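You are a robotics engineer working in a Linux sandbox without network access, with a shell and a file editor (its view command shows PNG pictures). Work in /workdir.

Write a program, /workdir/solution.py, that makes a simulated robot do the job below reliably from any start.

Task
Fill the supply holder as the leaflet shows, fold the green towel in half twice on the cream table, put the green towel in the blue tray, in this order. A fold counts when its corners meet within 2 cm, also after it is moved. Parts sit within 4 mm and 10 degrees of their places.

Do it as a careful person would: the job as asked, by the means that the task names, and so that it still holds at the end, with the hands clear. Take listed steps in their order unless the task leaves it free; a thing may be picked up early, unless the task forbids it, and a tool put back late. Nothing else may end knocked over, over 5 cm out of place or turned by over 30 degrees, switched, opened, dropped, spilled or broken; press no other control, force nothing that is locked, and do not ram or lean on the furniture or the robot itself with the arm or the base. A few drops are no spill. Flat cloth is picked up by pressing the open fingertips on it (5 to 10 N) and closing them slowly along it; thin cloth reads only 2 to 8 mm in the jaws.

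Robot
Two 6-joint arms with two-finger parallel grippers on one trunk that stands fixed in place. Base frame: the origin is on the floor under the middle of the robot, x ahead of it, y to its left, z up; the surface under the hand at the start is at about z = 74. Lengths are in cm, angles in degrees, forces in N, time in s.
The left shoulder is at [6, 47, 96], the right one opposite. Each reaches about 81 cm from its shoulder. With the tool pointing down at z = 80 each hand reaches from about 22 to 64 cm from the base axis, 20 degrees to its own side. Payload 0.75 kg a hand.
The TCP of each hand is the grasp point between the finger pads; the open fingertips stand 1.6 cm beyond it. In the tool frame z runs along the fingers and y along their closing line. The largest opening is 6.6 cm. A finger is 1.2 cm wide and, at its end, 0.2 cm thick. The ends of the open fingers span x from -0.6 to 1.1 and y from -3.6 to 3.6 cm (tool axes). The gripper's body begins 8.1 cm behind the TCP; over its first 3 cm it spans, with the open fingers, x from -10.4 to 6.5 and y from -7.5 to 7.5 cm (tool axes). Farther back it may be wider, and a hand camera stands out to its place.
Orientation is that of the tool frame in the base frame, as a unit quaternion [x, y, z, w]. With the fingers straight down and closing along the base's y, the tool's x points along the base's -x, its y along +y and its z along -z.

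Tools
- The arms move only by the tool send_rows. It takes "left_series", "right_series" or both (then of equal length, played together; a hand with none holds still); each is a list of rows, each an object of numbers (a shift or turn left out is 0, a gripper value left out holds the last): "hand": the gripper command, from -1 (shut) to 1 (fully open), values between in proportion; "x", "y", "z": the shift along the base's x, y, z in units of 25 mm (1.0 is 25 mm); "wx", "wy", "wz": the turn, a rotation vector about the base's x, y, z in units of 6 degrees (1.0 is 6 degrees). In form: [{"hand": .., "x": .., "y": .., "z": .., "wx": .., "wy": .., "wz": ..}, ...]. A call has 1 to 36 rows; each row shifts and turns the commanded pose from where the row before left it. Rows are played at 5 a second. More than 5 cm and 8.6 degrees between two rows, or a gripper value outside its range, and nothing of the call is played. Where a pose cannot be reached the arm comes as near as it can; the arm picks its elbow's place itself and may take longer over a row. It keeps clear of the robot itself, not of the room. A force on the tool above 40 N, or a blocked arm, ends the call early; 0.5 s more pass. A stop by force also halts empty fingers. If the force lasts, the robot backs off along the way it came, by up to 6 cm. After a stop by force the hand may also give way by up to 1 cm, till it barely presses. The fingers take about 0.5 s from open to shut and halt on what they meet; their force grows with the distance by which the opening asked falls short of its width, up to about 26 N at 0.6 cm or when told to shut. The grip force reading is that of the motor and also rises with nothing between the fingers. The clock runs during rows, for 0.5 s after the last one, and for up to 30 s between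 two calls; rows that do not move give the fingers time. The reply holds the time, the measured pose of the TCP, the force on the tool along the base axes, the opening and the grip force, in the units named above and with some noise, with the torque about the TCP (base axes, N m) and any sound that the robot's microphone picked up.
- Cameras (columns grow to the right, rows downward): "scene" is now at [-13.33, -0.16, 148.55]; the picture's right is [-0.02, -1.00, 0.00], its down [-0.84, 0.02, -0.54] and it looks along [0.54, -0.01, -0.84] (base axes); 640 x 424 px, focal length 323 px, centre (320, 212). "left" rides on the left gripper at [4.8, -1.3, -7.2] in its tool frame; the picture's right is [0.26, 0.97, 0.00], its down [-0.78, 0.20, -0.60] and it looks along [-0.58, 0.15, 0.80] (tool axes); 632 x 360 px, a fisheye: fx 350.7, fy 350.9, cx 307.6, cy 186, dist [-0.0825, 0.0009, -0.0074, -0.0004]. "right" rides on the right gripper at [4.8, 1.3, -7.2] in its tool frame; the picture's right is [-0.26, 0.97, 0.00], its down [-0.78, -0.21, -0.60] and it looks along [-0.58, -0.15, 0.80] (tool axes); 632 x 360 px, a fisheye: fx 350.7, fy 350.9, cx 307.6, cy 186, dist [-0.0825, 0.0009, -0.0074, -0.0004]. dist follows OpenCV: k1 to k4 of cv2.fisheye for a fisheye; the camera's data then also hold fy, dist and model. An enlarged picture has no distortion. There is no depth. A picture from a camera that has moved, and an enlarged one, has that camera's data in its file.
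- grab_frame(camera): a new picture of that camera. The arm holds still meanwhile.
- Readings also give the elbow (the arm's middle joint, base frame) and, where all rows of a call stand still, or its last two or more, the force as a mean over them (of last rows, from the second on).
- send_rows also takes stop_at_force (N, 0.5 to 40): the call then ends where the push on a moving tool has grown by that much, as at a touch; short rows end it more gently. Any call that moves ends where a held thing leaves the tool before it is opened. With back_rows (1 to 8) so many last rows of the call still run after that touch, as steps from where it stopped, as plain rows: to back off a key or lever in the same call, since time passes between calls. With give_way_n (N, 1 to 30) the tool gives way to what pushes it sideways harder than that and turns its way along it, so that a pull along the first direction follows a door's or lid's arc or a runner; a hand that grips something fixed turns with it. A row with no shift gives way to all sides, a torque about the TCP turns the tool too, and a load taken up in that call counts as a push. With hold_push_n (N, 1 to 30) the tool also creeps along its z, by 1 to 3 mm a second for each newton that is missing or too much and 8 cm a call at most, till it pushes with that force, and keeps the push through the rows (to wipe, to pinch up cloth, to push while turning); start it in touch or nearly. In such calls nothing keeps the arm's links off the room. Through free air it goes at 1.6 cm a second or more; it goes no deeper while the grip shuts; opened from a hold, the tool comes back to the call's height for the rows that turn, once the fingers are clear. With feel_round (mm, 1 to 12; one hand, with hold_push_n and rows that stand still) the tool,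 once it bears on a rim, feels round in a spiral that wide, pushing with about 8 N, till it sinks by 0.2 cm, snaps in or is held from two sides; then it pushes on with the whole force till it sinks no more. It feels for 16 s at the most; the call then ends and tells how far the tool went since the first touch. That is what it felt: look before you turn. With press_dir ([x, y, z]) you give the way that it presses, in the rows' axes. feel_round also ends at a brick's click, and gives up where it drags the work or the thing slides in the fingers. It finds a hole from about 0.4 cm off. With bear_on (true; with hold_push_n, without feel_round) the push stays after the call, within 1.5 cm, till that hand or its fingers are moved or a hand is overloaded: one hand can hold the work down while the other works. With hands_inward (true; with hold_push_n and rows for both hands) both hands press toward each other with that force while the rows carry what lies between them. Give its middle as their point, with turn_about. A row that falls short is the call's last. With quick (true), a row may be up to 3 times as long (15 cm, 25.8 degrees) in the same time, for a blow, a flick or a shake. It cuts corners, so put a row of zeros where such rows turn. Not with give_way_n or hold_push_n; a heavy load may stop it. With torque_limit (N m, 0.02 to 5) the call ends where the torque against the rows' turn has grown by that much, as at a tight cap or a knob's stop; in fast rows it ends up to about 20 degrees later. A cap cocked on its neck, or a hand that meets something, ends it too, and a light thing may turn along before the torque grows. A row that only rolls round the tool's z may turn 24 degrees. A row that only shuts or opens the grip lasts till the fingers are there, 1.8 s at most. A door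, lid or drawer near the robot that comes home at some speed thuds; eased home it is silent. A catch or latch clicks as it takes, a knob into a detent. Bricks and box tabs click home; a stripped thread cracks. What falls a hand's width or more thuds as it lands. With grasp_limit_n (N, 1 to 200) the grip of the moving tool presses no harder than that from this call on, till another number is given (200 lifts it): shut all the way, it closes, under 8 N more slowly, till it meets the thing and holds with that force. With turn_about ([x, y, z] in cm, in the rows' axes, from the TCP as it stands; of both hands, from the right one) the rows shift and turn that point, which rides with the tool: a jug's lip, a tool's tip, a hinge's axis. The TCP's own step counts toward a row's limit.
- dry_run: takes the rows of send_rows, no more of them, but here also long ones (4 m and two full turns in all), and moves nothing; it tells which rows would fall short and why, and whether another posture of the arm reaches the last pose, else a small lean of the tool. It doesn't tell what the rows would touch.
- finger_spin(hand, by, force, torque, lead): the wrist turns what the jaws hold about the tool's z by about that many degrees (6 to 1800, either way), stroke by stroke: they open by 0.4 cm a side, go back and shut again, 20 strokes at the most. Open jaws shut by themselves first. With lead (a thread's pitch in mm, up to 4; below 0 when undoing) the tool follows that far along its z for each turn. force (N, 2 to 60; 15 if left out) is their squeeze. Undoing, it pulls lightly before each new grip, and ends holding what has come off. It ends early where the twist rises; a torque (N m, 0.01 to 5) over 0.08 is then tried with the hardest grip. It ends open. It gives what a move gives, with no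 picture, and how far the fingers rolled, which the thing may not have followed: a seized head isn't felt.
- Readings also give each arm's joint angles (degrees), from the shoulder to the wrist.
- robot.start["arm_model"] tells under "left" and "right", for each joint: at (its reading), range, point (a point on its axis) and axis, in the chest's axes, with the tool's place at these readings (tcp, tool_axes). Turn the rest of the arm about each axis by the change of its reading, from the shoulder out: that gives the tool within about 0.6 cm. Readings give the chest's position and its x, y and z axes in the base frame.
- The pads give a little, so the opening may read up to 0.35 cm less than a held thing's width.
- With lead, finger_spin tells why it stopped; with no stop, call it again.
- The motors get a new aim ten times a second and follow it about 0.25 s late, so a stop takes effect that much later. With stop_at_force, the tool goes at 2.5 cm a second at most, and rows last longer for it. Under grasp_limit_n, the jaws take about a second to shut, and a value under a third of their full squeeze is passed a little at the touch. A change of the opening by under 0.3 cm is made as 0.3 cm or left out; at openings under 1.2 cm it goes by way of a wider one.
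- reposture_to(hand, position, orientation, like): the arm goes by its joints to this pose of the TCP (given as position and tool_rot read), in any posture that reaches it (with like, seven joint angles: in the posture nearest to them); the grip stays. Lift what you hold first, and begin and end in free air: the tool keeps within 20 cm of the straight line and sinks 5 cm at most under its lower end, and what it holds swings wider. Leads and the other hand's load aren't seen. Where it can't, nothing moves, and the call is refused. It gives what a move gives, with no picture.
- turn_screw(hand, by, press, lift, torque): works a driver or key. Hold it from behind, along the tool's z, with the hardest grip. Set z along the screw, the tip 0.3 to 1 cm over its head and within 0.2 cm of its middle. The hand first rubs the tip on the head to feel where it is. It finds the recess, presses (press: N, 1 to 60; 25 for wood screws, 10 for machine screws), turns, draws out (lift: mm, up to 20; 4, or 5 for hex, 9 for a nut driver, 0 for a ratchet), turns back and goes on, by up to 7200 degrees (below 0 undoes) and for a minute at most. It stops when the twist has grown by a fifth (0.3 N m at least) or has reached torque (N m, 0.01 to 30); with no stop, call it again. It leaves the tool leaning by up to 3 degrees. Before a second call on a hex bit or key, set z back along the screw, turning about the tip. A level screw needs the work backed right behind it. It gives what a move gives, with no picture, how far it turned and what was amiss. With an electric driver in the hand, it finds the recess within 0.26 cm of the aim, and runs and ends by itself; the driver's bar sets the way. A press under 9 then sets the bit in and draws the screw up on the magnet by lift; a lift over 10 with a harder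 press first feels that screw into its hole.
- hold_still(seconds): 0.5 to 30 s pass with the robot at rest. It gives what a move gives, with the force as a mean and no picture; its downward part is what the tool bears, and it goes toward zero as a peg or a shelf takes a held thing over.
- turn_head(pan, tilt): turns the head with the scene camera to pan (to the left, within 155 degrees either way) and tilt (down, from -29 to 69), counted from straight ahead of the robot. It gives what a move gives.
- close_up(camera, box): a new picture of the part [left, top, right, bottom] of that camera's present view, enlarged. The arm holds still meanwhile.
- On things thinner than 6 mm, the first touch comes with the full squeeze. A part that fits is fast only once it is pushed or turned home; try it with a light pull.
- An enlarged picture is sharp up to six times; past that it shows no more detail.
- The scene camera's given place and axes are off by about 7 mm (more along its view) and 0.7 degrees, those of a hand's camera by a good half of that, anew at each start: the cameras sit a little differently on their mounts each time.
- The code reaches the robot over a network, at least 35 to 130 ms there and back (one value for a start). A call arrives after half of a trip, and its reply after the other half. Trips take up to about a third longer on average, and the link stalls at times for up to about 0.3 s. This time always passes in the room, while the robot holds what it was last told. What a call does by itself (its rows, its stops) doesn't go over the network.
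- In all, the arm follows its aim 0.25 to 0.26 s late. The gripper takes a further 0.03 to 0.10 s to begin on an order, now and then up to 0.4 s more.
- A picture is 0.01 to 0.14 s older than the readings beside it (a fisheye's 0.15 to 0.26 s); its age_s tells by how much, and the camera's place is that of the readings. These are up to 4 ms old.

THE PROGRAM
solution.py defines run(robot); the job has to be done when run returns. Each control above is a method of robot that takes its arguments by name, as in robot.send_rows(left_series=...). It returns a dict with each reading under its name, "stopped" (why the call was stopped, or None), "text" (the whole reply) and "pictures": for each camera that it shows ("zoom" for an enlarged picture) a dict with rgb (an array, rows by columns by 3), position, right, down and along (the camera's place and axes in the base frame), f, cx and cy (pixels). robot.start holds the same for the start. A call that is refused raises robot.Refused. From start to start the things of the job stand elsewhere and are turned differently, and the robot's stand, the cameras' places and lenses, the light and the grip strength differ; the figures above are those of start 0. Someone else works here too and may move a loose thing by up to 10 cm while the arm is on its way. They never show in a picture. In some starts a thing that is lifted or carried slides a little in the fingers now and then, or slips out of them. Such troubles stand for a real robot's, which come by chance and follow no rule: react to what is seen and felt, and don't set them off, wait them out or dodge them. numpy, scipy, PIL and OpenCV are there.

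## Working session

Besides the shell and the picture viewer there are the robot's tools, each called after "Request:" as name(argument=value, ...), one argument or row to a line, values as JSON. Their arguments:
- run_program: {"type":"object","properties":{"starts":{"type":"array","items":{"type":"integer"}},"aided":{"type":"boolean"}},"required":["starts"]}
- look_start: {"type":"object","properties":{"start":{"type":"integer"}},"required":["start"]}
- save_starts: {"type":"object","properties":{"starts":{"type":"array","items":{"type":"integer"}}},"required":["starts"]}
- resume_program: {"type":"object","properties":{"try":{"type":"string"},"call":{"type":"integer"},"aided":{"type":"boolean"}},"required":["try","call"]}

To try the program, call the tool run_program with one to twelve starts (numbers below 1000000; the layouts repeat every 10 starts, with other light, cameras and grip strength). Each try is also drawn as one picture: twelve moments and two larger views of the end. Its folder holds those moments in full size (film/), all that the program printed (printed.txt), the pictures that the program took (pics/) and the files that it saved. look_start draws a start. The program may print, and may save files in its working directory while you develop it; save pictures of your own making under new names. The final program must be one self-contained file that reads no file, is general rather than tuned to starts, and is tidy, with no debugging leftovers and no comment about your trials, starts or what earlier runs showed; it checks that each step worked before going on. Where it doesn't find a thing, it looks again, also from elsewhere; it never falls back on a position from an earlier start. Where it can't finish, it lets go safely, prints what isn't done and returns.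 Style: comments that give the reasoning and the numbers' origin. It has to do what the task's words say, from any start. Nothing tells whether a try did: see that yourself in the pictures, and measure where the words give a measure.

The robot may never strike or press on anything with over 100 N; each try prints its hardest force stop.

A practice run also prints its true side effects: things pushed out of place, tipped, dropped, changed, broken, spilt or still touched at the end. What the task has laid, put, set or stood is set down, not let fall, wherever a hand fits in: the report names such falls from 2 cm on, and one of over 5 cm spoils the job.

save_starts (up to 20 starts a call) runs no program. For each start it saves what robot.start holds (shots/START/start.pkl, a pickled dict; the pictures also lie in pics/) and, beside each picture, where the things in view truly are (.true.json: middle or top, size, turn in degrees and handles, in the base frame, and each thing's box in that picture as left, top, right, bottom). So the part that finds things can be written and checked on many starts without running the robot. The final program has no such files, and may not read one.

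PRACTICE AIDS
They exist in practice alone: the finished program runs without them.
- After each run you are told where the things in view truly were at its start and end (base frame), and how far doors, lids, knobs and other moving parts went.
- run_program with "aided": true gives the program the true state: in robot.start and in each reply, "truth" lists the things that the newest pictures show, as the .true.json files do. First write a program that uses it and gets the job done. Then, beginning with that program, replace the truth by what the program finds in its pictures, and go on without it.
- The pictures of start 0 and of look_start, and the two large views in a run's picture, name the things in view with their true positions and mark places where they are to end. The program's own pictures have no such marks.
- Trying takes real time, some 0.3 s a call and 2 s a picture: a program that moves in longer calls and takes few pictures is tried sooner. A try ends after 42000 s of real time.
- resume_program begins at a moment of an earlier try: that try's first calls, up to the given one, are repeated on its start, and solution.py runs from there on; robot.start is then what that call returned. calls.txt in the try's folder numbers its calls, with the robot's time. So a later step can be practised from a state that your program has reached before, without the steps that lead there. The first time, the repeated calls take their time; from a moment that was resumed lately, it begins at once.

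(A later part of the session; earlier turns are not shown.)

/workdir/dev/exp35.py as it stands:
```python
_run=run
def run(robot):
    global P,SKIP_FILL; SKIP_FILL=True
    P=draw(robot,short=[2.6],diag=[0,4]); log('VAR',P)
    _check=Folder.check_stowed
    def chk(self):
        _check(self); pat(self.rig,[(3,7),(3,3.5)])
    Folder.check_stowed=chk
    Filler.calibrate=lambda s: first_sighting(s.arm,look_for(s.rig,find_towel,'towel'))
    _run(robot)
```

View /workdir/pics/a.png

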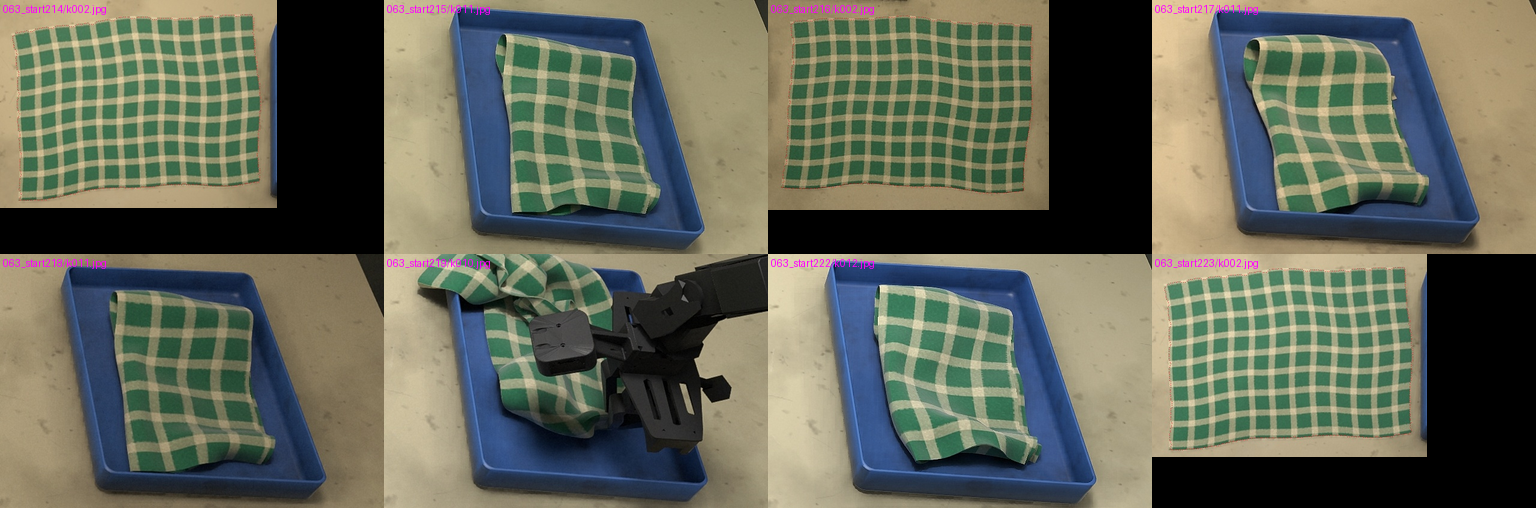

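```bash
cd /workdir; wc -l src/*.py dev/devlib.py dev/exp35.py
```

```text
  136 src/10_geometry.py
  301 src/15_things.py
  287 src/20_robot.py
  131 src/30_calib.py
  215 src/40_survey.py
  227 src/50_fill.py
  203 src/60_cloth.py
   34 src/90_main.py
   71 dev/devlib.py
   10 dev/exp35.py
 1615 total
```

```bash
cd /workdir; cat src/60_cloth.py; cat dev/exp35.py
```

```text
# ---------------------------------------------------------------- folding the towel

LAYER = 0.1   # thickness of the pressed cloth, and what each layer adds twice to the reading of the shut jaws
# Above the usual 5 to 10 N: some of the push is lost to the joints' friction, and both fingers have to bear.
PRESS = dict(hold_push_n=16, press_dir=[0, 0, -1])
PINCH = 5.2   # opening for the first crease: wider, the fingers gather a lopsided double pleat; narrower, they slip


class Folder:
    """Folds the towel and takes it to the tray.

    The cloth is stiff and slippery: held by its corners it curls. So the first fold is made by lifting the
    towel along the crease, and the second by carrying one end of the taut strip over to the other.
    """

    def __init__(self, rig, table_edge):
        self.rig, self.arms = rig, (rig.left, rig.right)
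        self.near = max(table_edge + 2.0, 32.0)   # the folded towel's near side: close to the robot, for its reach

    def carry(self, paths, speed=12):
        """Move with cloth in the fingers. A move stops when the cloth settles flatter in them, so go on from there."""
        for _ in range(4):
            arm, poses = next(iter(paths.items()))
            points = [arm.pose()[0]] + [pos for pos, _ in poses]
            stopped = self.rig.move(paths, speed)
            here = arm.pose()[0]
            log('  carried',[(a.pose()[0]-p[-1][0],a.width) for a,p in paths.items()],stopped and stopped[:50]) #DEV
            if not stopped and norm(here - points[-1]) < 2.5:
                return
            leg = np.argmin([norm(here - a) + norm(b - here) - norm(b - a) for a, b in zip(points, points[1:])])
            leg = min(leg + (not stopped), len(poses) - 1)   # no stop: that pose was out of reach
            paths = {arm: poses[leg:] for arm, poses in paths.items()}

    def touch_down(self, goals, opening):
        """Set the open fingertips of one or both hands down at these (point, tool axes) and keep them pressed."""
        def over(height):
            return {arm: [tips(point, height, axes)] for arm, (point, axes) in goals.items()}

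        self.rig.move(over(2.2), 8, opening)
        self.rig.move(over(1.1), 5)
        still = {f"{arm.side}_series": [{}] * 6 for arm in goals}
        self.rig.call("send_rows", **still, bear_on=True, **PRESS)
        # Half a degree of tilt leaves one finger in the air; giving way to the torque brings both to bear.
        self.rig.call("send_rows", **still, bear_on=True, give_way_n=3, **PRESS)
        log('  level',[(tipof(a)-at(g[0],TABLE),rotvec(a.pose()[1]@g[1].T),a.reading('force'),a.reading('ft_torque')) for a,g in goals.items()]) #DEV

    def close(self, arms, opening, least, steps=np.zeros((11, 6))):
        """Shut the pressed fingers slowly, while the hand makes these steps (turn, shift).

        They have to end at least this far apart, or not all layers are between them.
        """
        rows = [{"hand": hand_value(w), **row(step)} for w, step in zip(np.linspace(opening, 0, 12)[1:], steps)]
        self.rig.call("send_rows", **{f"{arm.side}_series": rows + [{}] for arm in arms}, grasp_limit_n=200, **PRESS)
        if max(arm.width for arm in arms) > 1.3:   # the call ended early
            self.rig.call("send_rows", **{f"{arm.side}_series": [{"hand": -1}] for arm in arms})
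        log('  shut',[(tipof(a),a.width,rotvec(a.pose()[1]@DOWN.T)) for a in arms]) #DEV
        if min(arm.width for arm in arms) < least:
            raise Setback("the fingers have not caught all of the cloth")

    def sweep(self, seen, edge, inward, axes, opening, layers, shove=0.0):
        """Gather all layers at an edge: the outer finger slides on the bare table and pushes them against the
        inner one, which stands still on them. Pinched from above, only the top layer would come.

        The hand first shoves that much farther, which brings the layers' ends level with each other.
        """
        arm, across = self.rig.right, np.cross(inward, UP)
        tilts = np.minimum(np.degrees(np.arctan2((layers + layers // 4) * LAYER, np.linspace(opening, 0, 12))), 8)
        point, axes = edge + inward * (opening / 2 - 0.7), rot(across * tilts[0]) @ axes
        arm.go(tips(point, 5.5, axes), speed=17, opening=opening)
        check_unmoved(self.rig, seen.view, seen.outline, "green", "towel")
        self.touch_down({arm: (point, axes)}, opening)
        turns = np.diff(tilts)[:, None] * across
        shifts = (opening / 22 + shove / 3 * (np.arange(11) < 3))[:, None] * inward
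        steps = np.hstack([turns, shifts + np.cross(np.radians(turns), UP * TIP)])
        self.close([arm], opening, 0.15, steps)

    def look(self, low, high):
        """What shows of the towel between these two corners on the table."""
        box = block(at(low, TABLE), at(high, TABLE + 3))
        return Towel(self.rig.zoom(box), box)

    def find(self, size, what):
        """The towel, which should now be about this long along x and y."""
        towel = look_for(self.rig, find_towel, "the towel")
        log('SEEN',what,towel.size,towel.corners[:,:2].ravel(),cs(self.rig)); keept(towel) #DEV
        if np.abs(towel.size - size).max() > 3.5:
            raise Trouble(f"the towel does not lie {what}: it measures {towel.size[0]:.0f} by {towel.size[1]:.0f} cm")
        return towel

    def pinch(self):
        """Pinch the flat towel on its long middle line, 3 cm from each end. Returns both (point, tool axes)."""
        right, towel = self.rig.right, self.find(TOWEL_SIZE, "flat")
        first_sighting(right, towel)
        for y in (-3, -15):   # the right arm's postures in the two later grasps
            xy = (max(self.near + 6, towel.middle[0] - 8), towel.middle[1] + y)
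            right.go(right.reachable(xy, 14, DOWN), right.reachable(xy, 9, DOWN), speed=17)
            sight_towel(right, towel)
        ends = (towel.corners[0] + towel.corners[3]) / 2, (towel.corners[1] + towel.corners[2]) / 2
        along, goals = unit(ends[0] - ends[1]), {}
        for arm, end in zip(self.arms, ends):   # the half degree takes the excess load off the nearer finger
            goals[arm] = end - arm.sign * 3 * along, rot(0.5 * along) @ tool(heading(along) - 90 - arm.sign * 90)
        self.rig.move({arm: [tips(point, 14, axes), tips(point, 7, axes)] for arm, (point, axes) in goals.items()}, 17, PINCH)
        for arm in self.arms:
            sight_towel(arm, towel)
        c0=corners(self.rig) #DEV
        self.rig.move({arm: [tips(point, 5, axes)] for arm, (point, axes) in goals.items()}, 17)
        self.touch_down(goals, PINCH)
        self.close(self.arms, PINCH, 0.15)
        for a in self.arms: saveview(a,'pinch') #DEV
        cs(self.rig,towel.middle); log('PINCH',(corners(self.rig)-c0)[[0,3,1,2],0]) #DEV
        return goals

    def first_fold(self):
        """Lift the towel by its middle line till the halves hang together, and lay them down away from the robot."""
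        goals = self.pinch()
        half = norm(self.arms[0].pose()[0] - self.arms[1].pose()[0]) / 2 + 0.1

        def over(arm, x, z, lean):   # x from the crease's place
            return arm.reachable((self.near + 14 + x, arm.sign * half), z, rot([0, lean, 0]) @ tool(-arm.sign * 90))

        lay = [(-21, 17, 0), (-21, 14.5, 0), (-12.3, 10.3, 6), (-7.3, 5, 12)]
        self.carry({arm: [tips(point, 6, axes), tips(point, 17, axes)] + [over(arm, *p) for p in lay]
                    for arm, (point, axes) in goals.items()})
        self.carry({arm: [over(arm, -3.3, 2.5, 14), over(arm, -1.3, 1.8, 14)] for arm in self.arms})
        self.rig.call("send_rows", **{f"{arm.side}_series": [{"hand": hand_value(2.5)}, {}] for arm in self.arms})
        self.rig.move({arm: [over(arm, 2.7, 2.5, 10), over(arm, 2.7, 10, 0)] for arm in self.arms}, 14)
        self.rig.move({arm: [([32, arm.sign * 38, 98], DOWN)] for arm in self.arms}, 17)
        self.rig.park()

    def second_fold(self):
        """Take the strip's right end, draw it up till the left end lies in the middle, and carry it over to that."""
        arm, strip = self.rig.right, self.find(TOWEL_SIZE / [2, 1], "folded once")
        ahead, left = strip.axes.T[:2]
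        end = strip.edge(strip.corners[1] + 6.7 * ahead, -left)
        x = end[0]
        back = next((b for b in range(0, 30, 5) if arm.reaches(*tips((x, -3.5), 3, rot([-30, 0, 0]) @ tool(0, b)))), 30)
        arm.go(([32, -38, 98], DOWN), speed=17)
        self.sweep(strip, end, left, tool(heading(ahead), back), 5.5, 2)

        def over(xy, z, lean=0):   # the hand leans to the left
            poses = [tips(xy, z, rot([-less, 0, 0]) @ tool(0, back)) for less in range(lean, lean - 20, -2)]
            return next((pose for pose in poses if arm.reaches(*pose)), poses[-1])

        self.carry({arm: [over((x, -19), 7, -10), over((x, -25), 13, -20), over((x, -29), 17, -15)]})
        tail = self.look((x - 11, -4), (x + 11, 10))
        log('dragged',back,cs(self.rig)); log('  seen',tail.corners[:,:2].ravel()); keept(tail) #DEV
        end = tail.edge(tail.corners[0] + 6.7 * AHEAD, LEFT)
        self.carry({arm: [over(end - 19.3 * LEFT, 17), over(end - 12.3 * LEFT, 11, 10), over(end - 7 * LEFT, 5.5, 25)]})
        self.carry({arm: [over(end - P['short'] * LEFT, 2.8, 30)]})
        arm.grip(6.0, rows=3)
        tcp, axes = arm.pose()
        arm.go((tcp - 2 * axes[:, 2] + 6 * UP, axes), (tcp + 12 * UP, tool(0, back)), speed=12)
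        self.rig.park()

    def transfer(self):
        """Lift the folded towel by its open end and lay it into the tray, drawing it towards the robot."""
        arm = self.rig.right
        self.find(TOWEL_SIZE / 2, "folded twice")
        savecal(self.rig,edge=self.near-2) #DEV
        overview = self.rig.zoom(OVERVIEW)
        tray = look_for(self.rig, find_tray, "the tray", overview).levelled()
        way, side = tray.axes.T[:2]
        rim = tray.world(block(at(-Tray.HALF, 0), at(Tray.HALF + [3, 0], 0)))   # its far wall hides 3 cm of table

        def pose(xy, z, yaw, lean=0):
            return arm.reachable(xy, z, rot([0, 0, heading(way)]) @ rot([0, -lean, 0]) @ tool(yaw))

        for z in (14, 7):
            arm.go(pose(tray.world([-5, -5, 0]), z, 90), speed=17)
            view = arm.look()
            check_unmoved(self.rig, overview, rim, "blue", "tray")
            sight_thing(arm, view, tray, 1.2)
        arm.go(pose(tray.world([-5, -5, 0]), 16, 90), ([32, -38, 98], DOWN), speed=17)
        pack = self.find(TOWEL_SIZE / 2, "folded twice")
        ahead, left = pack.axes.T[:2]
        end = pack.edge(pack.corners[0] + 3 * ahead, left)
        self.sweep(pack, end, -left, arm.reachable(end, 0, tool(heading(ahead)))[1], 6.5, 4, shove=1.5)
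        shot(arm,'shut') #DEV
        start = end - 5.8 * left

        # Along the tray, height, lean. The grip is 3.8 cm off the towel's middle line. The hand ends upright:
        # leaning, it would leave the lowest layer tucked under.
        lay = [(9.5, 22, 15), (9, 17, 20), (4.5, 11.5, 30), (0, 7, 35), (-4.8, 3.5, 40), (-6, 2.5, 10), (-6, 1.7, 3)]
        lay = [pose(tray.pos + x * way + (P['diag'] * max(x + 4.8, 0) / 14 - 3.8) * side, z, 90, lean) for x, z, lean in lay]
        self.carry({arm: [pose(start, 7, 0), pose(start - 5 * LEFT, 22, 0)]})
        self.carry({arm: [pose((start + lay[0][0]) / 2, 24, 45, 10)] + lay[:2]})
        self.carry({arm: lay[2:5]})
        self.carry({arm: lay[5:]}, speed=8)
        snap(self.rig,'laid',tray.pos) #DEV
        arm.send([{"hand": hand_value(w), **row(np.r_[0, 0, 0, way / 8])} for w in np.linspace(1.3, 6, 8)] + [{}] * 2)
        tcp, axes = arm.pose()
        arm.go((tcp + 7 * UP, axes), (tcp + 18 * UP, axes), speed=15)
        self.rig.park()
        snap(self.rig,'END',tray.pos) #DEV

    def check_stowed(self):
        tray = look_for(self.rig, find_tray, "the tray").levelled()
        towel = look_for(self.rig, find_towel, "the towel")
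        inside = np.all(np.abs(tray.local(towel.outline)[:, :2]) < Tray.HALF + [2, 1], axis=1)
        log('STOWED',inside.mean(),towel.size) #DEV
        if inside.mean() < 0.95:
            raise Trouble("the towel does not lie within the tray")
_run=run
def run(robot):
    global P,SKIP_FILL; SKIP_FILL=True
    P=draw(robot,short=[2.6],diag=[0,4]); log('VAR',P)
    _check=Folder.check_stowed
    def chk(self):
        _check(self); pat(self.rig,[(3,7),(3,3.5)])
    Folder.check_stowed=chk
    Filler.calibrate=lambda s: first_sighting(s.arm,look_for(s.rig,find_towel,'towel'))
    _run(robot)
```

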